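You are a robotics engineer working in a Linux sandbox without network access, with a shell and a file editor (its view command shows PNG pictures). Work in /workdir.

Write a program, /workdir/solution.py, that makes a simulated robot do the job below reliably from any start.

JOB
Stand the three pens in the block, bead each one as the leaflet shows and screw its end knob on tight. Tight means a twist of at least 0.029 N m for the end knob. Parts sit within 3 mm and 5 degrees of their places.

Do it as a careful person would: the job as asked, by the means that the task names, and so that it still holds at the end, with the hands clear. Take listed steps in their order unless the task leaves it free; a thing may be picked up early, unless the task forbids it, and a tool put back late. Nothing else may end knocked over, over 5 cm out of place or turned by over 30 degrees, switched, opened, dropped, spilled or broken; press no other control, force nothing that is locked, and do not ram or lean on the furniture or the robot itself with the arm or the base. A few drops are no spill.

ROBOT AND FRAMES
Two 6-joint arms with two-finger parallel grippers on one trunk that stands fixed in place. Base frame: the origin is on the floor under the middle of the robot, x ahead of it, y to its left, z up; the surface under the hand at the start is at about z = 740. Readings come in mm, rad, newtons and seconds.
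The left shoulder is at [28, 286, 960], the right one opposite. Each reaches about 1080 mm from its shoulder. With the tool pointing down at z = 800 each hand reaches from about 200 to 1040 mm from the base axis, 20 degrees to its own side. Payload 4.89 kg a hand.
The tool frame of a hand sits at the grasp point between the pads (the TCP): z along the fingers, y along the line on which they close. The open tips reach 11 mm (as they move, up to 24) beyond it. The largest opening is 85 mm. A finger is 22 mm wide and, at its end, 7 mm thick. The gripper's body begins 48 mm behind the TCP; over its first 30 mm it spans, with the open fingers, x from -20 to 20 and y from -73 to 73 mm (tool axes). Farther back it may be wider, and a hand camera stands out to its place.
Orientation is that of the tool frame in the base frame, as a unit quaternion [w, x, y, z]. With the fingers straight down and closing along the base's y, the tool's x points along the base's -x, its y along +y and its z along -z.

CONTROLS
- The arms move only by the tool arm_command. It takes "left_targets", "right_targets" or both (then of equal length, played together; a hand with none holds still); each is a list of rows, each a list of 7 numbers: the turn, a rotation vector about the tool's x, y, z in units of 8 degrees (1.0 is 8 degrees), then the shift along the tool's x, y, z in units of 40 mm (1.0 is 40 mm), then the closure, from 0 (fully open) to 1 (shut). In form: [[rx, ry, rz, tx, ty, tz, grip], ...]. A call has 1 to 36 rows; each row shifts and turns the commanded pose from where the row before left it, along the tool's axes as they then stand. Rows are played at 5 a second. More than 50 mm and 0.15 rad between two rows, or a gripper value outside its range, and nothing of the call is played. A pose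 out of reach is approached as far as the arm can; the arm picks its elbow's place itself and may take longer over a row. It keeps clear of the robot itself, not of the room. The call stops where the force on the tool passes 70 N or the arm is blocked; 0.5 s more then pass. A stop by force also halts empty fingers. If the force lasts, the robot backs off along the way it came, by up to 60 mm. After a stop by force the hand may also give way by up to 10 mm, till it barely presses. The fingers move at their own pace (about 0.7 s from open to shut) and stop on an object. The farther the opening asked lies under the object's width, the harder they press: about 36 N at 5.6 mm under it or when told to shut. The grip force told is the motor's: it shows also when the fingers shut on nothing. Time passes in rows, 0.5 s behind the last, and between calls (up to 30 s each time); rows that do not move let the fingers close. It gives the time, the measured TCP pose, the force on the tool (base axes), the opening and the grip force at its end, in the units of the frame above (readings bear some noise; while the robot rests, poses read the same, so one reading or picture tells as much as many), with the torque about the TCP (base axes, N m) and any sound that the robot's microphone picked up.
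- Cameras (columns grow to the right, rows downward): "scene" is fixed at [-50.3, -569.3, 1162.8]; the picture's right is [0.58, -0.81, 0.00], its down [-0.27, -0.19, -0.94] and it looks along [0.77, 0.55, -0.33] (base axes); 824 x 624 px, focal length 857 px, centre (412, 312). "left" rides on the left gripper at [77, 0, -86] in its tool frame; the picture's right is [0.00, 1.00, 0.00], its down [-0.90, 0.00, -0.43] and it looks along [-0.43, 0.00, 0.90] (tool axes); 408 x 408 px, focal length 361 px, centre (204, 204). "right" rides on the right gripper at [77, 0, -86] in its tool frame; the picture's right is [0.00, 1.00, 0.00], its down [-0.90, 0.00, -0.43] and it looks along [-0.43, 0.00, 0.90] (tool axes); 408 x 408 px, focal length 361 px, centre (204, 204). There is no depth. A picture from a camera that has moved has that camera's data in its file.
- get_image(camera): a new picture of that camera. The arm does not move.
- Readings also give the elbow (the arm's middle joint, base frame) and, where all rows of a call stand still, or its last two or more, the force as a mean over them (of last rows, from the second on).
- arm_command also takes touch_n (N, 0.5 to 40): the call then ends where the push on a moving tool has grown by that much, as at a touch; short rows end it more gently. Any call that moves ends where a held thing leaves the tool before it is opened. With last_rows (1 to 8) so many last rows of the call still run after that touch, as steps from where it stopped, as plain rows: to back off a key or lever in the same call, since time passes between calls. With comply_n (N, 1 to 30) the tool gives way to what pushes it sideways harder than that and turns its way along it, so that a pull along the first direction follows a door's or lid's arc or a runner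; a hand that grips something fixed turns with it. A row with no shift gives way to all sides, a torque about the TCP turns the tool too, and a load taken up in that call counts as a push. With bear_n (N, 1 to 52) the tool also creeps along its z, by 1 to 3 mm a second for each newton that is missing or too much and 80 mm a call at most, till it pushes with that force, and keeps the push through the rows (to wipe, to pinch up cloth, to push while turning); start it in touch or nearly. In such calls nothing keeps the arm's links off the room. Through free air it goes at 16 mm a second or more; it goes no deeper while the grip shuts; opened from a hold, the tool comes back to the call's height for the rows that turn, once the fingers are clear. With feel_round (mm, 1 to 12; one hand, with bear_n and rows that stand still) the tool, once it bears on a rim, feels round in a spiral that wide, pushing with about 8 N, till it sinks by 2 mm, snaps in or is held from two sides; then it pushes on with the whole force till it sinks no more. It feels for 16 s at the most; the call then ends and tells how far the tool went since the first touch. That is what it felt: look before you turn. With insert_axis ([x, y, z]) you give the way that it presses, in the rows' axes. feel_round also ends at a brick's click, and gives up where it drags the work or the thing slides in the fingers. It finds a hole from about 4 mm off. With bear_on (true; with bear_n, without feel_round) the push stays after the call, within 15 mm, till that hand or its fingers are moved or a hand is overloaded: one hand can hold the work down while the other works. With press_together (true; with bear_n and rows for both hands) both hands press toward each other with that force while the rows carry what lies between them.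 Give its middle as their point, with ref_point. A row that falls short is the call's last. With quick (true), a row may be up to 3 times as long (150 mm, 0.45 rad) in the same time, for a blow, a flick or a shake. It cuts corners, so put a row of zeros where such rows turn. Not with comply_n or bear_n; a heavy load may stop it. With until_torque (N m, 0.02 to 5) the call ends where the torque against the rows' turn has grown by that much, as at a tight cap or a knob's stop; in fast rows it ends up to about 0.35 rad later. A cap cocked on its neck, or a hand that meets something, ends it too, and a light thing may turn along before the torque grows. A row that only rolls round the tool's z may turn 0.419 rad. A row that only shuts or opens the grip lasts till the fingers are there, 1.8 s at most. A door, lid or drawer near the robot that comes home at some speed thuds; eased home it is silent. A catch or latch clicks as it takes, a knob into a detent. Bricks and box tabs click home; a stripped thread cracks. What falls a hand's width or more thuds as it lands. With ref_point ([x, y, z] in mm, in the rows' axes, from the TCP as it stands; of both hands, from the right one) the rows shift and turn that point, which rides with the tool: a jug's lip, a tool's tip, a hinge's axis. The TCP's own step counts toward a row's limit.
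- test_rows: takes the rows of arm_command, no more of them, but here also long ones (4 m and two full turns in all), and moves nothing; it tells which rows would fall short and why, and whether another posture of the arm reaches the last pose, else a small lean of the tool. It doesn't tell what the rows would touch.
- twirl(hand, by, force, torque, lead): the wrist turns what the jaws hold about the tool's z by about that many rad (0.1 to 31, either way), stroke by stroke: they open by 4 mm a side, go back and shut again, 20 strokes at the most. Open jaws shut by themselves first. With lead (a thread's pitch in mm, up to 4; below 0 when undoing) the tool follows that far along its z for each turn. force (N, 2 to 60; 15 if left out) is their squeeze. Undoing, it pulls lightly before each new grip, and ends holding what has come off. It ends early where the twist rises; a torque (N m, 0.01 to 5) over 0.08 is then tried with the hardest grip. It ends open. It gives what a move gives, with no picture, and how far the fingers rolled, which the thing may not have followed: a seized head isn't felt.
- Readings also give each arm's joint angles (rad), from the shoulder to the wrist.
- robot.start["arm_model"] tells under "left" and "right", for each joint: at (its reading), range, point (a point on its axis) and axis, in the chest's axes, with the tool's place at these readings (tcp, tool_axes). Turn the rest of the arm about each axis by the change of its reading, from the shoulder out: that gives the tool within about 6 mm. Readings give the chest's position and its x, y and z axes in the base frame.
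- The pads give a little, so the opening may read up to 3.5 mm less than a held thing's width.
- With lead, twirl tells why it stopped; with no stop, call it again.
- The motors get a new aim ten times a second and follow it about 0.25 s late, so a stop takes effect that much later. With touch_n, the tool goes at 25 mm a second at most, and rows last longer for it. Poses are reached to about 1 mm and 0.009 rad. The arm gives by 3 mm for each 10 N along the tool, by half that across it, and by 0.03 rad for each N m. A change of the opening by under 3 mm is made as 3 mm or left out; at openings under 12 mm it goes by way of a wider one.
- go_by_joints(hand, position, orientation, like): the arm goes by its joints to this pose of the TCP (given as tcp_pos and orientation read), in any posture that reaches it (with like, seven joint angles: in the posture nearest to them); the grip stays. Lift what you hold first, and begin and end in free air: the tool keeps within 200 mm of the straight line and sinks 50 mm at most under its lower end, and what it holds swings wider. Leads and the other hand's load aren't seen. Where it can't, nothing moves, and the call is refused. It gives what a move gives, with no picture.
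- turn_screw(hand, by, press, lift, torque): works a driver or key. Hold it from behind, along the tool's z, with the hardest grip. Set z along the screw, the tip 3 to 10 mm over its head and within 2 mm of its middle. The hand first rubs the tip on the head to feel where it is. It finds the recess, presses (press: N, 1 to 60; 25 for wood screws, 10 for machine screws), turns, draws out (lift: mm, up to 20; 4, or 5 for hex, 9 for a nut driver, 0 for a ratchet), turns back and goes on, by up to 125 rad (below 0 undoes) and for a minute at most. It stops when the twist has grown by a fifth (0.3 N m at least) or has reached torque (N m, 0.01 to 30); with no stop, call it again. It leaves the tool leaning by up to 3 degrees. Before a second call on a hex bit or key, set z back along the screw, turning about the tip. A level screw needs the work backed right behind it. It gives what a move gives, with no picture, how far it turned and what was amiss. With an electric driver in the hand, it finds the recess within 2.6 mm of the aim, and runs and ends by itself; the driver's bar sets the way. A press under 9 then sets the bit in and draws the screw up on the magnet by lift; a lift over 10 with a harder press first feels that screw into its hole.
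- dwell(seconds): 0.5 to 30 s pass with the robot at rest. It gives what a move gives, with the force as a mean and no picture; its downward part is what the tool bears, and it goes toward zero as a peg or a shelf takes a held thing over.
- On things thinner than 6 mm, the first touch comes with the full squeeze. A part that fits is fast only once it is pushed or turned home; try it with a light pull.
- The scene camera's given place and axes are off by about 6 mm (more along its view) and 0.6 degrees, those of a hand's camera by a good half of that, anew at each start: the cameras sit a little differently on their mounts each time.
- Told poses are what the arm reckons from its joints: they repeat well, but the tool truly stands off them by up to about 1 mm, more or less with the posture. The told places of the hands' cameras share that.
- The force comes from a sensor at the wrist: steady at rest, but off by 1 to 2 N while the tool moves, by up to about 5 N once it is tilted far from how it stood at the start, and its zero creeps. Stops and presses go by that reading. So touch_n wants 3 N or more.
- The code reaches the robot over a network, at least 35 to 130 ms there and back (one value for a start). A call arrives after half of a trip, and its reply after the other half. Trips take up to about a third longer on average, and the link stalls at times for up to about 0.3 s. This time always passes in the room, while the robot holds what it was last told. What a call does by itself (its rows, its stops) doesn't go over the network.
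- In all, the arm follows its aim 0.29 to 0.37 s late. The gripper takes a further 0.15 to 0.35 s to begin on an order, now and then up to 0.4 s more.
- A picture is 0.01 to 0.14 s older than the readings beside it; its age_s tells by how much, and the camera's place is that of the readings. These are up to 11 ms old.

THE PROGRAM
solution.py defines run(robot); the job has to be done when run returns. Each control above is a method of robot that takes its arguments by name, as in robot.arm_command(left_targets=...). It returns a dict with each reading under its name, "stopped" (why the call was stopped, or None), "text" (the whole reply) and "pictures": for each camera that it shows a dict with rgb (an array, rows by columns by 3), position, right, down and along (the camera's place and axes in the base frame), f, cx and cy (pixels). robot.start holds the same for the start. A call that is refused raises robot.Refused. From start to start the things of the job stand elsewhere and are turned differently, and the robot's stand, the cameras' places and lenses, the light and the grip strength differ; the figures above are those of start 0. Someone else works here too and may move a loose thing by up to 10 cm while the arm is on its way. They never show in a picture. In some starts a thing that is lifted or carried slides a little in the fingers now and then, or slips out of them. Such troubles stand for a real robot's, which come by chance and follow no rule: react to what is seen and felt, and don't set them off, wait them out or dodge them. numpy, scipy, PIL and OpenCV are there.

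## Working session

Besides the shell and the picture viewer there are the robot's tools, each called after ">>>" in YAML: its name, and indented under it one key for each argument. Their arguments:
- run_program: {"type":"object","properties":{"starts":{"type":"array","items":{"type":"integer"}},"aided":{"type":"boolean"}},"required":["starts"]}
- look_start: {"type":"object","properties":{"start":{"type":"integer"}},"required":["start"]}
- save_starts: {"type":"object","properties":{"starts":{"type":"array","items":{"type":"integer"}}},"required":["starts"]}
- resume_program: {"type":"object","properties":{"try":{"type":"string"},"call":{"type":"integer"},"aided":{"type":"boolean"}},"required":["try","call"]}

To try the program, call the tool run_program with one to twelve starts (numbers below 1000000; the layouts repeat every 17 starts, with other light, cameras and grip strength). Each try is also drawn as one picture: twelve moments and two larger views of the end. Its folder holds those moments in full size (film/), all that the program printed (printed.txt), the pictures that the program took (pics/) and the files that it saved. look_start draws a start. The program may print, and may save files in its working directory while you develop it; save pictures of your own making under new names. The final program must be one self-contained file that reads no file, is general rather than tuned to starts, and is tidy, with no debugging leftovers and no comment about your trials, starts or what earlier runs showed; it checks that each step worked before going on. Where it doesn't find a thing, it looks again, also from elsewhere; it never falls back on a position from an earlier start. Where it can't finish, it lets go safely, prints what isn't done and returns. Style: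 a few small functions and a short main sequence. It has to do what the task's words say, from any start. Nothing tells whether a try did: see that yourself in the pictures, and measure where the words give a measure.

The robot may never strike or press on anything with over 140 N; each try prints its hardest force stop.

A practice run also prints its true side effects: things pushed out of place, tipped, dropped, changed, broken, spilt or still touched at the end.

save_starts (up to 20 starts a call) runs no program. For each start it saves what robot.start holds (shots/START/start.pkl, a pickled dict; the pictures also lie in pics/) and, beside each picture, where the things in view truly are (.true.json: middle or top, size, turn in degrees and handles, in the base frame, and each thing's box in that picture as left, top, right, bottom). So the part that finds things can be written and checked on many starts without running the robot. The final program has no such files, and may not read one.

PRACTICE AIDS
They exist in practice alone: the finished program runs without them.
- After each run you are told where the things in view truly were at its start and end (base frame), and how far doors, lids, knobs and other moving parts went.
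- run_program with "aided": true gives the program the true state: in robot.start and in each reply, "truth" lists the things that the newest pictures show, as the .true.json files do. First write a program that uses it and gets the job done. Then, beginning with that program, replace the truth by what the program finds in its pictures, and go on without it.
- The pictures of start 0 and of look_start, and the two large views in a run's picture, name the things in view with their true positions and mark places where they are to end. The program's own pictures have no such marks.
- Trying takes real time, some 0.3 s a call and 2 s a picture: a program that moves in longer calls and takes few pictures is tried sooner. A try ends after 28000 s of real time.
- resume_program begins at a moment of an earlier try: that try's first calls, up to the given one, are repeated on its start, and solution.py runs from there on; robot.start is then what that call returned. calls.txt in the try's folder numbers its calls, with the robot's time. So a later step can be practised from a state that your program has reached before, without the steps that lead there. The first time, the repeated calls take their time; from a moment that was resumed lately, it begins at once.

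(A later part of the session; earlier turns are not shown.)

```bash
cd /workdir && cat src/d_arm.py
```

```text
# ---------------------------------------------------------------- the arms

WIDE = 85.                                       # the fingers' largest opening
TIP = 24.                                        # how far the nearly shut fingers reach beyond the TCP
EYE, SIGHT = np.array([77., 0, -86]), np.array([-.43, 0, .903])    # the hand camera, in the tool frame
Load = namedtuple("Load", "kind pose origin")    # a held part or pen ("pink pen"), its pose in the hand, where it lay
Posture = namedtuple("Posture", "reachable spin links")


def attitude(spin, tilt=0.):
    """Tool axes: the camera faces the heading spin, and the fingers lean that way by tilt."""
    return leaning(spin, -tilt) @ turn(spin * UP) @ np.diag([-1., 1, -1])


def box_points(*spans):
    """Points about 12 mm apart on the faces of a box given by its three spans."""
    points = np.array(list(product(*(np.linspace(a, b, int((b - a) / 12) + 2) for a, b in spans))))
    return points[np.isclose(points[..., None], np.array(spans)).any((1, 2))]


# The gripper's body, the box on its back, the camera and the wrist, each 3 mm oversize.
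HAND = np.vstack([box_points((-23, 23), (-70, 70), (-88, -48)), box_points((-60, -33), (-21, 21), (-128, -82)),
                  box_points((61, 103), (-17, 17), (-123, -80)),
                  lathe([(z, 41 if z > -150 else 50) for z in range(-290, -80, 18)], 16).points])


class Arm:
    def __init__(self, robot, name, side):
        self.robot, self.name, self.side = robot, name, side
        self.shoulder = np.array([60., 420. * side, 960.])
        self.home = Pose((330, 540 * side, 1060), attitude(0))
        self.mount = Pose((0, 0, 0))
        self.offset = np.zeros(3)                # how far off this arm's own camera places the block
        self.opening, self.load = WIDE, None
        self.note(robot.start)
        self.aim = self.start = self.pose

    def note(self, reply):
        w, *xyz = reply[f"{self.name}_orientation"]
        self.pose = Pose(reply[f"{self.name}_tcp_pos"], Rotation.from_quat([*xyz, w]).as_matrix())
        self.gap, self.twist = reply[f"{self.name}_finger_gap"], reply[f"{self.name}_ft_torque"][2]

    @property
    def away(self):
        return np.linalg.norm(self.aim.p - self.home.p) > 10

    def outward(self, place):
        """The heading of the arm's plane when its wrist is over this place. The wrist rolls 170 either way from it."""
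        d = place - self.shoulder
        return bearing(d) + self.side * np.degrees(np.arcsin(min(1, 134 / np.hypot(*d[:2]))))

    def posture(self, tool):
        """Whether the arm reaches a tool pose, about what spin the wrist's roll gives it, and the links as rods."""
        wrist = tool.p - 242 * tool.z
        heading = self.outward(wrist)
        out, across = level(heading), level(heading + 90)
        knuckle = unit(np.cross(tool.z, across))
        roll = np.degrees(np.arctan2(-tool.y @ knuckle, -tool.x @ knuckle))
        forearm_end = wrist - 100 * knuckle + 127 * self.side * across
        u, v = (forearm_end - self.shoulder) @ out, forearm_end[2] - self.shoulder[2]
        span = np.hypot(u, v)
        rise = np.arctan2(v, u) + np.arccos(np.clip((425 ** 2 + span ** 2 - 392 ** 2) / (850 * span), -1, 1))
        elbow = self.shoulder + 425 * (np.cos(rise) * out + np.sin(rise) * UP)
        links = [(elbow - 150 * self.side * across, elbow, 65), (elbow, forearm_end, 45),
                 (forearm_end, wrist - 100 * knuckle, 48), (wrist - 120 * knuckle, wrist, 48),
                 (wrist - 20 * tool.z, tool(-105 * UP), 42), (tool(EYE - 14 * UP), tool(-100 * UP), 26),
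                 (tool(-100 * UP), tool(10 * UP), 40)]
        supple = 250 < span < 808 and abs(roll) < 160 and abs(tool.z @ across) < .93
        return Posture(supple and forearm_end[2] > TABLE + 100, heading + roll, links)

    def reaches(self, tool):
        return self.posture(tool).reachable

    def line(self, start, end, step=45.):
        """The poses of a straight move that keeps to the wrist's range of roll."""
        ends = []
        for tool in (start, end):
            lean = unit(np.cross(tool.z, UP)) * slant(-tool.z)
            spin, near = bearing(-turn(-lean) @ tool.x), self.posture(tool).spin
            ends.append(np.r_[tool.p, lean, near + (spin - near + 180) % 360 - 180])
        d = ends[1] - ends[0]
        count = int(max(np.linalg.norm(d[:3]) / step, (np.linalg.norm(d[3:6]) + abs(d[6])) / 8)) + 1
        return [Pose(q[:3], turn(q[3:6]) @ attitude(q[6])) for q in np.linspace(*ends, count + 1)[1:]]

    def play(self, path, **options):
        """Move through these poses. Tells whether the touch or twist that the options ask for ended the move."""
        rows = [[*rotation_vector(a.axes.T @ b.axes) / 8, *a.local(b.p) / 40, 1 - self.opening / WIDE]
                for a, b in zip([self.aim] + path, path)]
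        for first in range(0, len(rows), 36):
            targets = {f"{self.name}_targets": np.array(rows[first:first + 36]).tolist()}
            reply = self.robot.arm_command(**targets, **options)
            self.note(reply)
            if stopped := reply["stopped"]:
                self.aim = self.pose
                if not (options and "asked" in stopped):
                    raise Trouble(f"the {self.name} arm {stopped}")
                return True
        miss, skew = self.pose.p - path[-1].p, rotation_vector(self.pose.axes @ path[-1].axes.T)
        share = 1 if np.linalg.norm(miss) > 1.5 else .35
        self.aim = path[-1].moved(share * miss, share * skew)
        return False

    def go(self, *stops):
        """Move straight from pose to pose, come to rest, and make up for a miss at the end."""
        for _ in range(3):
            path = [q for a, b in zip((self.aim,) + stops, stops) for q in self.line(a, b)]
            self.play(path + 2 * path[-1:])
            if np.linalg.norm(self.pose.p - stops[-1].p) <= 1.5:
                return
            stops = stops[-1:]
        raise Trouble(f"the {self.name} arm falls short")

    def feel(self, tool, step, force=3):
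        """Creep to a pose. Tells whether a touch ended the move early."""
        return self.play(self.line(self.aim, tool, step), touch_n=force)

    def roll(self, angle, **options):
        """Turn the tool about its own axis, clockwise as seen from the wrist."""
        steps = np.linspace(0, angle, int(abs(angle) / 21) + 2)[1:]
        return self.play([self.aim @ Pose((0, 0, 0), turn(step * UP)) for step in steps], **options)

    def lift(self, height):
        self.go(self.aim.moved(height * UP))

    def grip(self, opening):
        self.opening = opening
        self.note(self.robot.arm_command(**{f"{self.name}_targets": [6 * [0.] + [1 - opening / WIDE]]}))

    def release(self, opening):
        self.grip(opening)
        self.load = None

    def snap(self):
        return View(self.robot.get_image(camera=self.name)["pictures"][self.name], self)


def arms_apart(first, second):
    """The least gap between two postures' links; the grippers, which come last, may meet."""
    a, b = (np.array([(*p, radius) for start, end, radius in posture.links for p in np.linspace(start, end, 12)])
            for posture in (first, second))
    gaps = np.linalg.norm(a[:, None, :3] - b[:, :3], axis=2) - a[:, None, 3] - b[:, 3]
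    return min(gaps[:-12].min(), gaps[:, :-12].min())


# ---------------------------------------------------------------- what stands where

def box_distance(points, pose, low, high):
    q = pose.local(points)
    q = np.maximum(np.array(low) - q, q - np.array(high))
    return np.linalg.norm(np.maximum(q, 0), axis=-1) + np.minimum(q.max(-1), 0)


def stack_height(beads):
    """How far above the pen's tip these beads end."""
    return COLLAR + sum(SHAPES[kind].height for kind in beads)


class Scene:
    """What is known of the table, and moves that keep clear of it."""

    def __init__(self, robot):
        self.arms = [Arm(robot, "left", 1), Arm(robot, "right", -1)]
        self.block = self.mat = None
        self.mishaps = 0                         # after each one the pictures are taken from other places
        self.back = np.inf                       # beyond this x the leaflet leans back
        self.cradles = []                        # the poses of the pens as they lay in the rack
        self.lying = {}                          # pen colour: pose
        self.filled = set()                      # the colours of the pens that were put into their holes
        self.standing = {}                       # pen colour: the parts seen on it so far
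        self.tight = set()                       # the colours of the pens whose knobs were felt to be tight
        self.loose = {kind: [] for kind in SHAPES}    # likely places as (score, place), the best first
        self.misses = []                         # (kind, place) where a close look did not show the thing

    def other(self, arm):
        return self.arms[arm is self.arms[0]]

    def seat(self, colour, arm=None):
        """Where this pen's tip stands in the block, as an arm places it."""
        return self.block(HOLES[list(LEAFLET).index(colour)] - DEPTH * UP) + (arm.offset if arm else 0)

    def left_over(self, kind):
        """How many parts of a kind still lie loose."""
        taken = [part for parts in self.standing.values() for part in parts]
        taken += [arm.load.kind for arm in self.arms if arm.load]
        return (len(LEAFLET) if kind == KNOB else 1) - taken.count(kind)

    def ground(self, points, margin=0.):
        """The height of the table, mat or block under these points, each grown by the margin."""
        def within(pose, size):
            return (abs(pose.local(points)[..., :2]) < size[:2] / 2 + margin).all(-1)
        return np.select([within(self.block, BLOCK_SIZE), within(self.mat, MAT_SIZE - 10 - 4 * margin),
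                          within(self.mat, MAT_SIZE)], [BLOCK_TOP, MAT_TOP, TABLE + MAT_SIZE[2]], TABLE)

    def room(self, points, but=None, fixed=False):
        """How far each point is from the things on the table, but for the one lying at a given place."""
        gaps = [box_distance(points, self.block, BLOCK_SIZE * (-.5, -.5, -1), BLOCK_SIZE * (.5, .5, 0)),
                box_distance(points, self.mat, -MAT_SIZE / 2, MAT_SIZE / 2) + 99 * (points[..., 2] > MAT_TOP - 1),
                (self.back - points[..., 0]) * .94 + (points[..., 2] - TABLE) * .34]
        gaps += [box_distance(points, pen, (low, -27, near), (20, 27, far))
                 for pen in self.cradles for low, near, far in ((15, 0, 101), (-3, 17, 25), (-3, 72, 80))]
        for pen in self.lying.values():
            if but is None or np.linalg.norm(pen.p - but) > 15:
                gaps.append(box_distance(points, pen, 5 * UP, PEN_LENGTH * UP) - 6)
        for colour in self.filled:
            gaps.append(box_distance(points, Pose(self.seat(colour)), 0 * UP, (PEN_LENGTH - 3) * UP) - 13)
        for kind in [] if fixed else SHAPES:
            gaps += [np.linalg.norm(points - place, axis=-1) - SHAPES[kind].width / 2 - 2.5
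                     for _, place in self.loose[kind][:self.left_over(kind)]
                     if but is None or np.linalg.norm(place - but) > 9]
        return np.min(gaps, 0)

    def clearance(self, tool, opening, but=None, load=None):
        """The hand's least gap to the things on the table, and its least height over the ground."""
        finger = finger_points(opening)
        points = [HAND, finger, finger * (1, -1, 1)]
        if load and load.kind not in SHAPES:
            points.append(load.pose(np.outer(np.arange(-30, PEN_LENGTH + 1, 5), UP)))    # it may slide
        points = tool(np.vstack(points))
        return self.room(points, but).min(), (points[:, 2] - self.ground(points, 2)).min()

    def overhead(self, arm, tool):
        """The pose right above this one in which the hand and its load pass over the pens."""
        hang = TIP + 3 if slant(-tool.z) < 25 and not (arm.load and arm.load.kind not in SHAPES) else 70
        return tool.moved(max(0, SEAT + PEN_LENGTH + 15 + hang - tool.p[2]) * UP)

    def can_visit(self, arm, tool):
        """Whether the arm can come down to this pose, the end of its forearm keeping clear of the table's things."""
        posture = arm.posture(tool)
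        return (posture.reachable and arm.reaches(self.overhead(arm, tool))
                and self.room(np.array(posture.links[2][:2]), fixed=True).min() > 75)

    def travel(self, arm, tool):
        """Bring a hand to a pose, rising on the way no more than it has to."""
        ends = (arm.aim, tool)
        for height in np.linspace(min(end.p[2] for end in ends), max(self.overhead(arm, end).p[2] for end in ends), 6):
            first, last = (end.moved(max(0, height - end.p[2]) * UP) for end in ends)
            if self.mat is None or all(min(self.clearance(q, arm.opening, load=arm.load)) > 6 and arm.reaches(q)
                                       for q in arm.line(first, last, 12)):
                break
        arm.go(first, last, tool)

    def passage(self, arm, tool, other):
        """The stops on an arm's way from home to above a pose, past the other arm's posture, and the least gap."""
        ways = []
        for rise, swing in product((40, 110, 180, 0), (0, 150, 300)):
            above = self.overhead(arm, tool).moved(rise * UP)
            stops = [arm.home, above.moved(swing * arm.side * Y), above]
            postures = [arm.posture(q) for a, b in zip(stops, stops[1:]) for q in arm.line(a, b)]
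            ways.append((stops, min(arms_apart(q, other) if q.reachable else -99 for q in postures)))
            if ways[-1][1] > 45:
                break
        return max(ways, key=lambda way: way[1])

    def park(self, arm):
        other = self.other(arm)
        if arm.away and other.away:
            arm.go(*self.passage(arm, arm.aim, other.posture(other.aim))[0][::-1])
        elif arm.away:
            arm.go(self.overhead(arm, arm.aim), arm.home)

    def call(self, arm):
        """Make way for this arm."""
        self.park(self.other(arm))
        return arm

    def viewpoint(self, arm, target, spin, distance, tilt=0):
        """A clear pose from which the camera faces the target, as (cost, pose), or None."""
        for more, lean in sorted(product((0, 40, 80, 130), (0, 12, 24, 36, 48)), key=lambda m: m[0] + 3 * m[1]):
            axes = leaning(bearing(target - arm.shoulder), -lean) @ attitude(spin, tilt)
            tool = Pose(target - axes @ (EYE + (distance + more) * SIGHT), axes)
            sight = target + np.outer(np.arange(30, 120, 8), unit(tool(EYE) - target))
            if (self.can_visit(arm, tool) and (self.ground(sight, 7) < sight[:, 2]).all()
                    and min(self.clearance(tool, arm.opening, load=arm.load)) > 5):
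                return more + 3 * lean, tool

    def look_around(self, arm, target, distance):
        """Three pictures of a place from sides as far apart as may be."""
        spins = arm.outward(target) + np.arange(-150 + 10 * (self.mishaps % 3), 151, 30)
        options = [(spin, *found) for spin in spins if (found := self.viewpoint(arm, target, spin, distance))]
        if len(options) < 3:
            raise Trouble(f"the {arm.name} hand can't get a look at {np.round(target)}")
        best = min(combinations(options, 3), key=lambda three: sum(
            cost + 25 * abs(spin - arm.outward(target)) / 150 for spin, cost, _ in three) / 400
            + np.linalg.norm(sum(level(spin) for spin, _, _ in three)))
        views = []
        for _, _, tool in best:
            self.travel(arm, tool)
            views.append(arm.snap())
        return views

    def odds(self, kind, points, usual):
        """How likely a thing is at these points: more so near its usual place, less so where it was sought in vain."""
        doubts = [1 - .6 * nearness(points, place, 30) for missed, place in self.misses if missed == kind]
        return nearness(points, usual, 300) * np.prod(doubts, 0)

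    @contextmanager
    def seeking(self, kind, place):
        """Note it when a close look at this place does not show the thing."""
        try:
            yield
        except Trouble:
            self.misses.append((kind, place))
            raise

    def notice(self, views):
        """Bring the likely places of loose parts up to date where these pictures show the table."""
        def shown(place):
            return sum(view.shows(place + 12 * level(np.arange(0, 360, 90))).all() for view in views) > 1
        ground = PLAN + self.ground(PLAN)[..., None] * UP
        for kind, found in spot_parts(views, ground, self.room(ground + 8 * UP, fixed=True) > 5).items():
            found = [(score * self.odds(kind, place, self.mat.p), place) for score, place in found]
            kept = [old for old in self.loose[kind]
                    if not shown(old[1]) and all(np.linalg.norm(old[1] - new[1]) > 15 for new in found)]
            self.loose[kind] = sorted(kept + found, key=lambda entry: -entry[0])

    def forget(self, kind, place):
        self.loose[kind] = [entry for entry in self.loose[kind] if np.linalg.norm(entry[1] - place) > 12]

    def remember(self, kind, place):
        self.forget(kind, place)
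        self.loose[kind].insert(0, (1., place))
```

```bash
cd /workdir && head -c 29000 src/e_job.py
```

```text
# ---------------------------------------------------------------- getting one's bearings

def overview(scene):
    """Pictures of the whole table from high up."""
    views, swing = [], (0, 1, -1)[scene.mishaps % 3]
    for arm, columns in zip(scene.arms, ((290, 50), (-300, -90))):
        scene.call(arm).release(WIDE)
        for y, (x, tilt) in zip(np.repeat(columns, 2), ((520, -20), (750, -5), (750, -5), (520, -20))):
            axes = attitude(30 * swing, tilt)
            scene.travel(arm, Pose((x, y + 50 * swing, TABLE + 5) - axes @ (EYE + 400 * SIGHT), axes))
            views.append(arm.snap())
    return views


def study_block(scene, arm, earlier):
    """Look at the empty block from all round, to learn the camera's mount and just where the holes are."""
    views = []
    outward = scene.call(arm).outward(scene.block.p)
    first = outward - 150 + (bearing(scene.block.y) - outward + 150) % 45
    for k, spin in enumerate(np.arange(first, outward + 150, 45)):
        if found := scene.viewpoint(arm, scene.block.p, spin, 215, tilt=(12, -12)[(k + scene.mishaps) % 2]):
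            scene.travel(arm, found[1])
            views.append(arm.snap())
    own = views + [view for view in earlier if view.arm is arm]
    return calibrate(arm, own, calibrate(arm, own, scene.block)), views


def follow_block(scene, arm, views, rough):
    """Keep track of the block, which slides easily."""
    scene.block = measure_block(views, rough.moved(arm.offset)).moved(-arm.offset)


def sight_pens(scene, views):
    """Find the pens that still lie, most likely in the rack beside the first."""
    scene.lying, off_block = {}, scene.ground(PLAN, 20) < BLOCK_TOP
    for colour in LEAFLET:
        if colour not in scene.standing:
            usual = [*scene.cradles, *scene.lying.values(), scene.block][0](PEN_GRASP * UP)
            scene.lying[colour] = sight_pen(views, colour, off_block * scene.odds(f"{colour} pen", PLAN, usual))
    scene.cradles = scene.cradles or [pen.moved((TABLE + 21 - pen.p[2]) * UP) for pen in scene.lying.values()]


def survey(scene):
    """Find the block, the mat, the pens that still lie and the loose parts."""
    views = overview(scene)
    scene.mat = find_mat(views)
    if scene.filled:
        rough = trace_block(views, scene.block)
        arm = scene.call(nearest_arm(scene, rough.p + 100 * UP, scene.arms[1]))
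        follow_block(scene, arm, scene.look_around(arm, rough.p, 260), rough)
    else:
        scene.block = find_block(views)
        mat_corners = scene.mat(BLOCK_SHAPE.points / BLOCK_SIZE * MAT_SIZE)
        scene.back = np.vstack([scene.block(BLOCK_SHAPE.points), mat_corners])[:, 0].max() + 25
        (right, some), (left, more) = (study_block(scene, arm, views) for arm in scene.arms[::-1])
        scene.block, scene.arms[0].offset = heart_side(views + some + more, right), left.p - right.p
        scene.mat = find_mat(views)
    sight_pens(scene, views)
    scene.notice(views)


# ---------------------------------------------------------------- taking and putting down

def open_width(kind):
    return SHAPES[kind].width + 12 if kind in SHAPES else 28.


def take(scene, arm, kind, pose, tool):
    """Close the fingers on the part or pen at this pose with the given grasp."""
    scene.travel(arm, tool.moved(30 * UP))
    arm.grip(open_width(kind))
    view = arm.snap()
    if kind in SHAPES:
        there, width = part_shows([view], kind, pose), SHAPES[kind].width
    else:
        there, width = barrel_shows(view, pose, kind.split()[0]), BARREL_SHAPE.width
    if not there:
        raise Trouble(f"the {kind} has moved")
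    if arm.feel(tool, 4) and arm.pose.p[2] > tool.p[2] + 2.5:
        raise Trouble(f"the fingers touched something on the way to the {kind}")
    arm.grip(0)
    if not width - 2.5 < arm.gap < width + 4:
        arm.release(open_width(kind))
        raise Trouble(f"the fingers did not close on the {kind}")
    held = arm.pose.inverse() @ pose
    arm.load = Load(kind, Pose(held.p * (1, 0, 1) if kind in SHAPES else held.p, held.axes), pose)


def check_grip(arm, view):
    """Make sure that a bead or knob still sits in the fingers as it was taken."""
    kind, held, _ = arm.load
    if abs(slippage(view, SHAPES[kind], view.tool @ held)) > 2:
        raise Trouble(f"the {kind} part has slid in the fingers")


def righting_tilt(kind, held):
    """The hand's tilt that brings a part held like this nearest to upright, and how far it then still leans."""
    tilts = np.arange(-58, 37, 2.)
    upward = -np.sin(np.radians(tilts)) * held.z[0] - np.cos(np.radians(tilts)) * held.z[2]
    upward = upward if kind == KNOB else abs(upward)
    return tilts[upward.argmax()], np.degrees(np.arccos(min(1, upward.max())))


def resting_place(scene, arm, taker):
    """A tool pose that rests the held part on the mat within the taker's reach, as upright as the hand can turn it."""
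    kind, held, _ = arm.load
    spots = scene.mat(grid(*(np.linspace(-1, 1, 11) * (size / 2 - 28) for size in MAT_SIZE[:2]), 8).reshape(-1, 3))
    spots = [spot for spot in spots[np.argsort(-scene.room(spots))]
             if scene.can_visit(taker, Pose(spot + 25 * unit(spot - taker.shoulder), attitude(0)))][:30]
    for share, spot, spin in product((1, .8, .5, 0), spots, (0, 45, -45, 90, -90, 135, -135)):
        axes = attitude(arm.outward(spot) + spin, share * righting_tilt(kind, held)[0])
        tool = Pose(spot - axes @ held.p, axes)
        if scene.can_visit(arm, tool) and scene.clearance(tool, open_width(kind))[0] > 2:
            return tool.moved(-min(1, scene.clearance(tool, arm.gap)[1]) * UP)
    raise Trouble(f"there is no free spot for the {kind} part")


def set_down(scene, arm, taker):
    """Put a held part on the mat, or a held pen back where it lay."""
    kind, held, origin = arm.load
    tool = resting_place(scene, arm, taker) if kind in SHAPES else origin @ held.inverse()
    scene.travel(arm, tool.moved(25 * UP))
    arm.go(tool.moved(10 * UP))
    arm.feel(tool.moved(-6 * UP), 1.2)
    arm.lift(1)
    arm.release(open_width(kind))
    arm.lift(30)
    if kind in SHAPES:
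        scene.remember(kind, tool(held.p))


def withdraw(scene):
    """Put down what is held, let go and park both hands, the one that came from above first."""
    for arm in sorted(scene.arms, key=lambda arm: slant(-arm.aim.z)):
        if arm.load and arm.gap > 6:
            arm.go(scene.overhead(arm, arm.aim))
            set_down(scene, scene.call(arm), arm)
        arm.release(max(arm.opening, min(WIDE, arm.gap + 14)))
        if slant(-arm.aim.z) > 45 and arm.reaches(back := arm.aim.moved(-70 * arm.aim.z)):
            arm.go(back)
        scene.park(arm)


# ---------------------------------------------------------------- pens

def pen_placement(scene, arm, colour, held):
    """The best tool pose in which a pen held like this stands in its hole, or None."""
    options = []
    for short, spin in product((4, 10, 16), range(0, 360, 15)):
        tool = Pose(scene.seat(colour, arm) + short * UP, turn(spin * UP)) @ held.inverse()
        if scene.can_visit(arm, tool) and min(scene.clearance(tool, open_width("pen"))) > 2:
            options.append((short + abs(arm.posture(tool).spin - arm.outward(tool.p)) / 20, tool))
    return min(options, key=lambda option: option[0], default=(0, None))[1]


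def pen_grasp(scene, arm, colour, pen):
    """A grasp of the lying pen, slanted toward its tip, from which the hand can also stand it up, or None."""
    for tilt, flip in product((30, 25, 40, 20), (0, 180)):
        axes = turn((slant(pen.z) - 90) * pen.y) @ attitude(bearing(pen.z), -tilt) @ turn(flip * UP)
        tool = Pose(pen(PEN_GRASP * UP) - 17 * axes[:, 2], axes)
        shortfall = max(0, 1 - scene.clearance(tool, open_width("pen"))[1])
        tool = tool.moved(shortfall * UP)
        if (shortfall < 8.5 and scene.can_visit(arm, tool) and scene.clearance(tool, open_width("pen"), pen.p)[0] > 0
                and pen_placement(scene, arm, colour, tool.inverse() @ pen)):
            return tool


def fetch_pen(scene, colour):
    """Lift a lying pen with a hand that can stand it up; returns that arm."""
    scene.filled.discard(colour)
    for arm in sorted(scene.arms, key=lambda arm: np.linalg.norm(scene.lying[colour].p - arm.shoulder)):
        middle = scene.lying[colour](np.mean(BARREL) * UP)
        scene.call(arm).release(WIDE)
        with scene.seeking(f"{colour} pen", middle):
            pen = scene.lying[colour] = measure_pen(scene.look_around(arm, middle, 220), colour, middle)
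        if tool := pen_grasp(scene, arm, colour, pen):
            take(scene, arm, f"{colour} pen", pen, tool)
            del scene.lying[colour]
            arm.lift(30)
            return arm
    raise Trouble(f"neither hand can take the {colour} pen")


def hover_pen(scene, arm, colour, height):
    """Hold the pen this high over its hole and see how it sits. Returns the tool pose that seats it and the view."""
    if not (tool := pen_placement(scene, arm, colour, arm.load.pose)):
        raise Trouble(f"the {colour} pen can't be stood up from this grasp")
    scene.travel(arm, tool.moved((DEPTH + height) * UP))
    view = arm.snap()
    if abs(slide := pen_slide(view, arm.pose @ arm.load.pose)) > 3:
        arm.load = arm.load._replace(pose=arm.load.pose @ Pose(-slide * UP))
    if not barrel_shows(view, arm.pose @ arm.load.pose, colour):
        raise Trouble(f"the {colour} pen is no longer in the fingers")
    return tool, view


def stand_pen(scene, colour):
    arm = fetch_pen(scene, colour)
    hover_pen(scene, arm, colour, 45)
    tool, view = hover_pen(scene, arm, colour, 12)
    hole = scene.seat(colour, arm) + DEPTH * UP
    if (pixel := hole_pixel(view, hole)) is None or np.linalg.norm(pixel - view.project(hole)) > 7:
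        raise Trouble(f"the hole for the {colour} pen is not where it was")
    arm.feel(tool, 3, force=8)
    if (arm.pose @ arm.load.pose).p[2] > BLOCK_TOP - 3:
        raise Trouble(f"the {colour} pen does not go into its hole")
    scene.filled.add(colour)
    arm.release(18)
    arm.grip(open_width("pen"))
    arm.go(scene.overhead(arm, arm.aim))


def look_at_pen(scene, arm, colour):
    """Pictures of a standing pen's top from three sides."""
    views = scene.look_around(scene.call(arm), scene.seat(colour, arm) + PEN_LENGTH * UP, 146)
    follow_block(scene, arm, views, scene.block)
    return views


def check_pen(scene, colour):
    if colour not in scene.filled:
        raise Trouble(f"the {colour} pen is not in the block")
    arm = min(scene.arms, key=lambda arm: np.linalg.norm(arm.aim.p - scene.seat(colour)))
    arm = nearest_arm(scene, scene.seat(colour) + PEN_LENGTH * UP, arm)
    measure_rod(look_at_pen(scene, arm, colour), scene.seat(colour, arm), COLLAR)
    scene.standing[colour] = []


# ---------------------------------------------------------------- beads and knobs

NUDGES = np.array([0 * X, X, -X, Y, -Y, 0 * X, 2 * X, -2 * X, X + Y, -X - Y, X - Y, Y - X])


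def nearest_arm(scene, place, wanted):
    """The wanted arm if it can work at this place, else the other."""
    reach = Pose(place + 15 * unit(place - wanted.shoulder), attitude(wanted.outward(place)))
    return wanted if scene.can_visit(wanted, reach) else scene.other(wanted)


def worker_for(scene, colour):
    return nearest_arm(scene, scene.seat(colour) + PEN_LENGTH * UP, scene.arms[1])


def part_grasp(scene, arm, kind, part, tilts):
    """The best grasp of a loose part from above with one of these tilts of the hand, or None."""
    shape, options = SHAPES[kind], []
    upright = slant(part.z) < 25
    depth = TIP + 1.5 - (part.p[2] - part(shape.points)[:, 2].min())
    for tilt, spin, offset in product(tilts, np.arange(0, 360, 15), (0, 3, -3, 6, -6)):
        axes = attitude(bearing(part.x if upright else part.z) + spin, tilt)
        tool = Pose(part.p - axes @ (offset, 0, depth), axes)
        if not scene.can_visit(arm, tool):
            continue
        room, height = scene.clearance(tool, open_width(kind), but=part.p)
        tool = tool.moved(max(0, 1.2 - height) * UP)
        if room < 0 or tool.local(part.p)[2] > TIP - 2.8:
            continue
        cost = max(0, 8 - room) + max(0, 1.2 - height) + abs(arm.posture(tool).spin - arm.outward(tool.p) - 100) / 200
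        if upright:
            cost += 1.5 * abs(offset) + 4 * (shape is HEXAGON and spin % 60 != 30)
        else:
            righting, leaning_still = righting_tilt(kind, tool.inverse() @ part)
            cost += leaning_still + 2 * abs(offset - 6 * np.sign(righting))
        options.append((cost, tool))
    return min(options, key=lambda option: option[0], default=(0, None))[1]


def locate(scene, kind, wanted):
    """Find a loose part of this kind at close range; returns the arm that saw it and its pose."""
    for _ in range(4):
        if not scene.loose[kind]:
            break
        place = scene.loose[kind][0][1]
        arm = scene.call(nearest_arm(scene, place, wanted))
        arm.release(WIDE)
        with suppress(Trouble), scene.seeking(kind, place):
            views = scene.look_around(arm, place, 170)
            scene.notice(views)
            near = [seen for _, seen in scene.loose[kind] if np.linalg.norm(seen - place) < 25]
            part = measure_part(views, kind, (near or [place])[0])
            scene.remember(kind, part.p)
            return arm, part
        scene.forget(kind, place)
    raise Trouble(f"no loose {kind} part is found")


def fetch_part(scene, worker, kind):
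    """Get an upright part into the worker's hand, first standing it up or handing it over where that is needed."""
    for round_ in range(7):
        looker, part = locate(scene, kind, worker)
        for tilts, arm in product(((0,), (20, -20)), (looker, scene.other(looker))):
            if tool := part_grasp(scene, arm, kind, part, tilts):
                break
        else:
            raise Trouble(f"there is no room to take the {kind} part")
        take(scene, scene.call(arm), kind, part, tool)
        scene.forget(kind, part.p)
        arm.lift(30)
        if arm is worker and slant(-arm.load.pose.z) < 6 + round_ and abs(arm.load.pose.p[0]) < 2:
            return
        set_down(scene, arm, worker)
    raise Trouble(f"the {kind} part will not stand upright")


def peck(arm, pen, mouth, depth):
    """Lower a point of the held part along the rod till it touches. Tells how far below the rod's top it came."""
    axes = attitude(arm.outward(pen.p) + 140)
    top = Pose(pen(PEN_LENGTH * UP) - axes @ mouth, axes)
    above = top.moved(8 * UP)
    arm.go(arm.aim.moved(max(0, above.p[2] - arm.aim.p[2]) * UP), above, top.moved(5 * UP))
    arm.feel(top.moved(-depth * pen.z), 1.5)
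    return top.p[2] - arm.pose.p[2]


def thread_part(scene, colour, kind):
    """Lower a bead or knob over the pen's rod, and let go of it there."""
    arm = worker_for(scene, colour)
    fetch_part(scene, arm, kind)
    mouth = arm.load.pose.p + SHAPES[kind].height / 2 * UP
    for _ in range(2):
        views = look_at_pen(scene, arm, colour)
        check_grip(arm, views[-1])
        pen = measure_rod(views, scene.seat(colour, arm), stack_height(scene.standing[colour]))
        depth, enough, nudges = 16, 10, 1.3 * NUDGES[:5]
        if kind == KNOB:                         # it goes on only a little deeper than where its rim meets the rod
            depth, enough, nudges = 8, max(-2, peck(arm, pen, mouth + 2.6 * Y, 4)) + 2, .6 * NUDGES
        for nudge in nudges:
            if peck(arm, pen, mouth + nudge, depth) > enough:
                arm.release(open_width(kind))
                return arm.go(scene.overhead(arm, arm.aim))
        arm.lift(12)
    raise Trouble(f"the {kind} part does not go onto the {colour} pen")


def part_on_pen(scene, arm, colour, kind):
    """Where this part is seen on top of the pen's other beads."""
    below = [part for part in scene.standing[colour] if part != kind]
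    place = scene.seat(colour, arm) + (stack_height(below) + SHAPES[kind].height / 2) * UP
    part = measure_part(look_at_pen(scene, arm, colour), kind, place)
    if (abs(part.p - place) > (6, 6, 4)).any():
        raise Trouble(f"the {kind} part does not sit on the {colour} pen")
    return part


def check_part(scene, colour, kind):
    part_on_pen(scene, worker_for(scene, colour), colour, kind)
    scene.standing[colour].append(kind)


# ---------------------------------------------------------------- screwing

def barrel_hold(scene, colour):
    """The arm that turns this pen's knob, and the roomiest pose in which the other holds the barrel."""
    options, top = [], scene.seat(colour) + (PEN_LENGTH + 20) * UP
    for worker, side, skew in product(scene.arms, (90, -90), (0, 8, -8, 16, -16)):
        helper, axes = scene.other(worker), attitude(bearing(scene.block.x) + side + skew, 56)
        hold = Pose(scene.seat(colour, helper) + 59 * UP - 17 * axes[:, 2], axes)
        stroke = [Pose(top, attitude(worker.outward(top) + spin)) for spin in range(-140, 141, 40)]
        if (all(scene.can_visit(worker, tool) for tool in stroke)
                and scene.can_visit(helper, hold) and scene.can_visit(helper, hold.moved(-70 * hold.z))):
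            holding = helper.posture(hold)
            gap = min(20, *(arms_apart(worker.posture(tool), holding) for tool in stroke))
            if gap > 0:
                gap = min(gap, scene.passage(worker, stroke[-1], holding)[1] - 20)
                options.append((gap - abs(skew) / 3 + 5 * (worker is worker_for(scene, colour)), worker, hold))
    if not options:
        raise Trouble(f"no hand can hold the {colour} pen while the other turns")
    return max(options, key=lambda option: option[0])[1:]


def turn_tight(arm):
    """Turn the held knob stroke by stroke until it bears well over the twist asked. Ends with open fingers."""
    first = arm.posture(arm.pose).spin

    def turned():
        return first - arm.posture(arm.pose).spin
    for _ in range(20):
        free = arm.twist
        resisted = arm.roll(260, until_torque=1.7 * TIGHT)
        last = min(turned() + 45, 285)
        while resisted and turned() < last and arm.twist - free < 3 * TIGHT:
            arm.roll(6)
        strained = arm.twist
        arm.release(22)
        if resisted and strained - arm.twist > 2 * TIGHT:
            return
        arm.roll(-turned())
        arm.grip(0)
        if arm.gap < 9:
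            raise Trouble("the knob is no longer in the fingers")
    raise Trouble("the knob does not come tight")


def screw_knob(scene, colour):
    worker, hold = barrel_hold(scene, colour)
    knob = part_on_pen(scene, worker, colour, KNOB)
    helper = scene.call(scene.other(worker))
    helper.grip(30)
    scene.travel(helper, hold.moved(-70 * hold.z))
    if helper.feel(hold, 5, force=6):
        raise Trouble(f"the fingers touched something on the way to the {colour} pen")
    tool = Pose(knob.p + 19.5 * UP, attitude(worker.outward(knob.p) + 140))
    worker.go(*scene.passage(worker, tool, helper.posture(hold))[0][1:])
    take(scene, worker, KNOB, knob, tool)
    worker.load = None
    worker.go(worker.aim.moved((scene.seat(colour, worker) - knob.p) * (1, 1, 0)))
    helper.grip(0)
    if abs(helper.gap - BARREL_SHAPE.width) > 2.5:
        raise Trouble(f"the fingers did not close on the {colour} pen")
    turn_tight(worker)
    scene.tight.add(colour)
    withdraw(scene)


def check_knob(scene, colour):
    if colour not in scene.tight:
        raise Trouble(f"the {colour} pen's knob is not tight")
    part_on_pen(scene, worker_for(scene, colour), colour, KNOB)


# ---------------------------------------------------------------- the job

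def achieve(scene, step, check, *what):
    """Do a step and check it. After a mishap, clear the hands, look at everything anew and try again."""
    for round_ in range(10):
        try:
            if round_:
                withdraw(scene)
                with suppress(Trouble):
                    check(scene, *what)
                    return True
            if round_ or not scene.cradles:
                survey(scene)
            step(scene, *what)
            check(scene, *what)
            return True
        except Exception as mishap:
            scene.mishaps += 1
            print(f"Mishap: {mishap}")
    return False


def steps():
    """The job in the leaflet's order, as (words, step, check, pen colour, ...)."""
    for colour in LEAFLET:
        yield f"stand the {colour} pen in the block", stand_pen, check_pen, colour
    for layer, (colour, beads) in product(range(3), LEAFLET.items()):
        yield f"thread the {beads[layer]} bead on the {colour} pen", thread_part, check_part, colour, beads[layer]
    for colour in LEAFLET:
        yield f"put a knob on the {colour} pen", thread_part, check_part, colour, KNOB
        yield f"screw the {colour} pen's knob tight", screw_knob, check_knob, colour


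def run(robot):
    scene, given_up = Scene(robot), set()
    for words, step, check, colour, *part in steps():
        if colour in given_up or not achieve(scene, step, check, colour, *part):
            given_up.add(colour)
            print(f"Not done: {words}.")
    with suppress(Trouble, robot.Refused):
        withdraw(scene)
        for arm in scene.arms:
            arm.go(arm.start)
```

```bash
cd /workdir && cat dev.py mk.py p.py && ls runs | tail -15 && grep -n "Mishap" runs/024_start*/printed.txt
```

```text
# ---- development hooks
import pickle, functools, traceback, time, builtins, sys
_S=dict(n=0,truth={},log=[],clock=0,scene=None,calls=0,mis=0)
_F=open('log.txt','w')
def print(*a,**k):
    builtins.print(*a,file=_F,flush=True)
    s=' '.join(map(str,a))
    if s.startswith(('Mishap','Not done','end:')):
        _S['mis']+=1
        if _S['mis']<9 or s.startswith('end'): builtins.print(f"[{_S['calls']}]",s[:110])
        if s.startswith('Mishap') and not isinstance(sys.exc_info()[1],Trouble): traceback.print_exc(limit=-4,file=_F)
        if s.startswith('Not done') or _S['mis']>12: raise SystemExit
def _fmt(x):
    if isinstance(x,Pose): return f"P({np.round(x.p,1).tolist()} sl{slant(x.z):.1f} b{bearing(x.z):.0f})"
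    if isinstance(x,Arm): return x.name[0].upper()
    if isinstance(x,np.ndarray): return str(np.round(x,1).tolist()) if x.size<7 else '[..]'
    if isinstance(x,(tuple,list)): return '('+','.join(_fmt(y) for y in x[:4] if not isinstance(y,View))+')'
    if isinstance(x,(float,np.floating)): return f'{x:.3f}'
    if isinstance(x,(Scene,View)): return ''
    return str(x)
def _truth(p):
    T=_S['truth'].get('last')
    if not T: return ''
    t=min(T,key=lambda t:np.linalg.norm(np.array(t['centre'])-p))
    return f" true {t['name']} d{np.round(p-t['centre'],1).tolist()} T{t['tilt']}"
def _wrap(name,before=False):
    f=globals()[name]
    @functools.wraps(f)
    def g(*a,**k):
        if before: print(f"[{_S['calls']} t{_S['clock']:.0f} pic{_S['n']}] {name}",' '.join(map(_fmt,a)))
        _S['qs']=[]
        try: r=f(*a,**k)
        except Trouble as e:
            if not before: print(f"  [{_S['calls']} pic{_S['n']}] !{name}: {e} q{max(_S['qs'][1:] or [0]):.2f}")
            raise
        if not before:
            x=_truth(r.p) if name=='measure_part' else _truth(r(67.5*UP)) if name in('measure_pen','measure_rod') else ''
            if name=='measure_rod': x=' top '+_fmt(r(135*UP))+x
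            if name=='presence': x=' '+a[1]+str(len(a[0]))
            if name=='check_grip': x=' '+_fmt(a[0].load.pose)
            q=f" q{max(_S['qs'][name=='measure_part':]):.2f}" if _S['qs'] else ''
            print(f"  [pic{_S['n']}] {name} {_fmt(r)}{q}{x}")
        return r
    if name=='part_shows':
        def g(*a):
            r=f(*a); print(f"  [pic{_S['n']}] shows {a[1]} {len(a[0])} {r} q{_S['qs'][-1]:.2f}"); return r
    globals()[name]=g
_hp=hole_pixel
def hole_pixel(view,place):
    r=_hp(view,place)
    if view.arm.load: print('  hole residual',None if r is None else np.round(r-view.project(place),1))
    return r
_fo=fit_outline
def fit_outline(*a,**k):
    r=_fo(*a,**k); _S.setdefault('qs',[]).append(r[1]); return r
for _n in('stand_pen','thread_part','screw_knob','set_down','survey','take','turn_tight','withdraw'): _wrap(_n,True)
for _n in('measure_part','measure_pen','measure_rod','find_block','find_mat','heart_side','measure_block','trace_block','barrel_shows','pen_slide','sight_pen','part_shows','peck','slippage','check_grip','barrel_hold'): _wrap(_n)
class _Robot:
    def __init__(s,r): s.r=r; s.start=r.start; s.Refused=r.Refused; s.last=r.start
    def get_image(s,camera):
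        r=s.r.get_image(camera=camera); _S['calls']+=1; _S['n']+=1
        if 'truth' in r: _S['truth']['last']=r['truth']
        c=dict(r['pictures'][camera]); c['png']=cv2.imencode('.png',c.pop('rgb'))[1].tobytes()
        arm=[a for a in _S['scene'].arms if a.name==camera][0]
        _S['log'].append(dict(cam=c,hand=camera,tag=_S['n'],truth=r.get('truth'),mount=(arm.mount.p,arm.mount.axes),load=arm.load and (arm.load.kind,arm.load.pose.p,arm.load.pose.axes),
            read={k:v for k,v in s.last.items() if k not in('pictures','truth','text')}))
        if arm.load and r.get('truth'):
            q=arm.pose@arm.load.pose; ispen=arm.load.kind not in SHAPES; m=q(67.5*UP) if ispen else q.p
            t=min(r['truth'],key=lambda t:np.linalg.norm(np.array(t['centre'])-m)); d=(t['centre']-m)@arm.pose.axes
            if np.linalg.norm(d)>2.8 or abs((t['tilt']-slant(q.z)+90)%180-90)>5.5: print(f"  [pic{_S['n']}] HELD {t['name']} off{np.round(d,1).tolist()} T{t['tilt']} exp{slant(q.z):.0f} gap{arm.gap}")
        return r
    def _call(s,name,**k):
        r=getattr(s.r,name)(**k); _S['calls']+=1; _S['clock']=r['clock']; s.last=r
        h='left' if 'left_targets' in k else 'right'
        extra=[l.replace('stopped in row ','').replace(' hand): the','')[:60] for l in r['text'].split('\n') if l and not l.startswith(('left','right','clock','chest','stops so far'))]
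        if extra or _S.get('loud'):
            print(f"    <{_S['calls']}> {h[0]} {r[h+'_tcp_pos']} F{r[h+'_ft_force']} Tz{r[h+'_ft_torque'][2]} g{r[h+'_finger_gap']} j{r[h+'_joint angles'][6]}",*extra)
        return r
    def arm_command(s,**k): return s._call('arm_command',**k)
_init=Scene.__init__
def _si(s,robot): _init(s,robot); _S['scene']=s
Scene.__init__=_si
_tg=turn_tight
def turn_tight(*a,**k):
    _S['loud']=1
    try: return _tg(*a,**k)
    finally: _S['loud']=0
_go=Arm.go
def _g(s,*stops):
    a0=s.aim
    try: return _go(s,*stops)
    except Trouble as e:
        print('   GO',s.name,'from',_fmt(a0),'to',_fmt(stops[-1]),'at',_fmt(s.pose),'rot',np.round(rotation_vector(s.pose.axes@stops[-1].axes.T),1),'J',s.robot.last[s.name+'_joint angles']); raise
Arm.go=_g
_run=run
def run(robot):
    t=time.process_time()
    try: _run(_Robot(robot))
    except BaseException: traceback.print_exc(limit=-2,file=_F)
    pickle.dump(_S['log'],open('data.pkl','wb'))
    print('end: clock',_S['clock'],'calls',_S['calls'],'pics',_S['n'],'cpu %.0f'%(time.process_time()-t),'tight',len(_S['scene'].tight))
import glob,sys
s=''.join(open(f).read() for f in sorted(glob.glob('/workdir/src/[a-y]_*.py')))
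open('/workdir/core.py','w').write(s)
if len(sys.argv)>1:
    open('/workdir/solution.py','w').write(s+''.join('\n\n'+open(f).read() for f in sys.argv[1:] if f!='final'))
import re,sys
def sub(f,a,b,n=1):
    f='/workdir/'+f; s=open(f).read()
    assert s.count(a)>=1,('missing',a)
    assert n==0 or s.count(a)==n,('count',s.count(a),a)
    open(f,'w').write(s.replace(a,b))
def fn(f,name,new):
    """replace a top-level function or a method"""
    f='/workdir/'+f; s=open(f).read()
    m=re.search(r'^( *)def '+name+r'\(.*?(?=\n+(?:\1(?:def |@|class |# ---)|[^\s\n])|\Z)',s,re.S|re.M)
    assert m,name
    open(f,'w').write(s[:m.start()]+new.strip('\n')+('\n' if m.end()==len(s) else '')+s[m.end():])
022_start22
022_start9
023_start16
024_start15
024_start16
024_start26
024_start30
024_start32
024_start33
024_start35
024_start38
024_start40
024_start41
024_start42
024_start44
runs/024_start16/printed.txt:1:[262] Mishap: the orange part does not go onto the black pen
runs/024_start30/printed.txt:1:[173] Mishap: the yellow has moved
runs/024_start30/printed.txt:2:[229] Mishap: the yellow part has slid in the fingers
runs/024_start30/printed.txt:3:[786] Mishap: the brass part has slid in the fingers
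runs/024_start32/printed.txt:1:[449] Mishap: the brass has moved
runs/024_start33/printed.txt:1:[346] Mishap: the teal part does not go onto the teal pen
runs/024_start38/printed.txt:1:[392] Mishap: the right arm stopped in row 7 (right hand): the held thing left the tool; the commanded pose is now t
runs/024_start38/printed.txt:2:[535] Mishap: the right arm stopped in row 15 (right hand): the held thing left the tool; the commanded pose is now 
runs/024_start38/printed.txt:3:[829] Mishap: the brass part does not sit on the black pen
runs/024_start40/printed.txt:1:[179] Mishap: the white part does not go onto the pink pen
runs/024_start40/printed.txt:2:[353] Mishap: the right arm stopped in row 3 (right hand): the held thing left the tool; the commanded pose is now t
runs/024_start41/printed.txt:1:[295] Mishap: the pink part does not go onto the pink pen
runs/024_start41/printed.txt:2:[387] Mishap: the pink part does not go onto the pink pen
runs/024_start41/printed.txt:3:[554] Mishap: the blue part does not go onto the black pen
```

```bash
cd /workdir && grep -n "brass" runs/024_start30/log.txt | sed -n 1,120p | cut -c1-230
```

```text
198:[552 t1280 pic181] thread_part  pink brass
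199:  [pic184] shows brass 3 True q0.84
201:[560 t1301 pic184] take  R brass P([429.3, -275.6, 755.3] sl0.4 b-14) P([429.3, -275.6, 773.8] sl180.0 b0)
202:  [pic185] shows brass 1 True q0.87
212:  [pic191] shows brass 3 True q0.65
217:  [pic194] shows brass 3 True q0.63
219:[597 t1399 pic194] take  R brass P([643.0, 89.0, 884.8] sl0.7 b-160) P([643.0, 89.0, 904.3] sl180.0 b0)
220:  [pic195] shows brass 1 True q0.75
266:  [pic198] shows brass 3 True q0.59
268:[660 t1535 pic198] thread_part  teal brass
269:  [pic201] shows brass 3 True q0.83
271:[668 t1556 pic201] take  R brass P([429.4, -215.6, 755.2] sl0.1 b90) P([429.4, -215.6, 773.7] sl180.0 b0)
272:  [pic202] shows brass 1 True q0.89
282:  [pic208] shows brass 3 True q0.60
287:  [pic211] shows brass 3 True q0.62
289:[706 t1655 pic211] take  R brass P([587.8, 67.7, 885.0] sl1.3 b-64) P([587.8, 67.7, 904.5] sl180.0 b0)
290:  [pic212] shows brass 1 True q0.59
335:  [pic215] shows brass 3 True q0.54
337:[767 t1787 pic215] thread_part  black brass
338:  [pic218] shows brass 3 True q0.83
340:[774 t1807 pic218] take  R brass P([418.3, -144.7, 755.1] sl0.4 b179) P([418.3, -144.7, 773.6] sl180.0 b0)
341:  [pic219] shows brass 1 True q0.89
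347:  [786 pic222] !check_grip: the brass part has slid in the fingers q0.00
348:Mishap: the brass part has slid in the fingers
353:  [pic225] shows brass 3 False q0.15
354:  [804 pic225] !measure_part: the brass part is not where it seemed to be q0.21
359:[834 t1929 pic236] thread_part  black brass
360:  [pic239] shows brass 3 True q0.50
362:[842 t1951 pic239] take  R brass P([402.8, -297.3, 754.7] sl90.3 b152) P([408.6, -298.7, 774.3] sl180.0 b0)
363:  [pic240] shows brass 1 True q0.55
366:  [pic243] shows brass 3 True q0.56
368:[861 t1993 pic243] take  R brass P([417.5, -303.0, 755.0] sl90.4 b-1) P([422.6, -306.1, 774.6] sl180.0 b0)
369:  [pic244] shows brass 1 True q0.62
372:  [pic247] shows brass 3 True q0.44
374:[880 t2037 pic247] take  R brass P([406.8, -301.7, 755.0] sl89.6 b178) P([409.8, -301.8, 774.7] sl180.0 b0)
375:  [pic248] shows brass 1 True q0.58
378:  [pic251] shows brass 3 True q0.53
380:[899 t2078 pic251] take  R brass P([417.7, -304.1, 755.0] sl75.7 b-4) P([422.7, -307.4, 774.3] sl180.0 b0)
381:  [pic252] shows brass 1 True q0.66
384:  [pic255] shows brass 3 True q0.82
386:[918 t2122 pic255] take  R brass P([419.8, -300.7, 755.3] sl0.2 b-20) P([419.8, -300.7, 773.7] sl180.0 b0)
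387:  [pic256] shows brass 1 True q0.80
411:  [pic262] shows brass 3 True q0.57
416:  [pic265] shows brass 3 True q0.55
418:[970 t2247 pic265] take  R brass P([530.3, 48.4, 884.9] sl0.7 b-5) P([530.3, 48.4, 904.4] sl180.0 b0)
419:  [pic266] shows brass 1 True q0.53
461:  [pic269] shows brass 3 True q0.57
```

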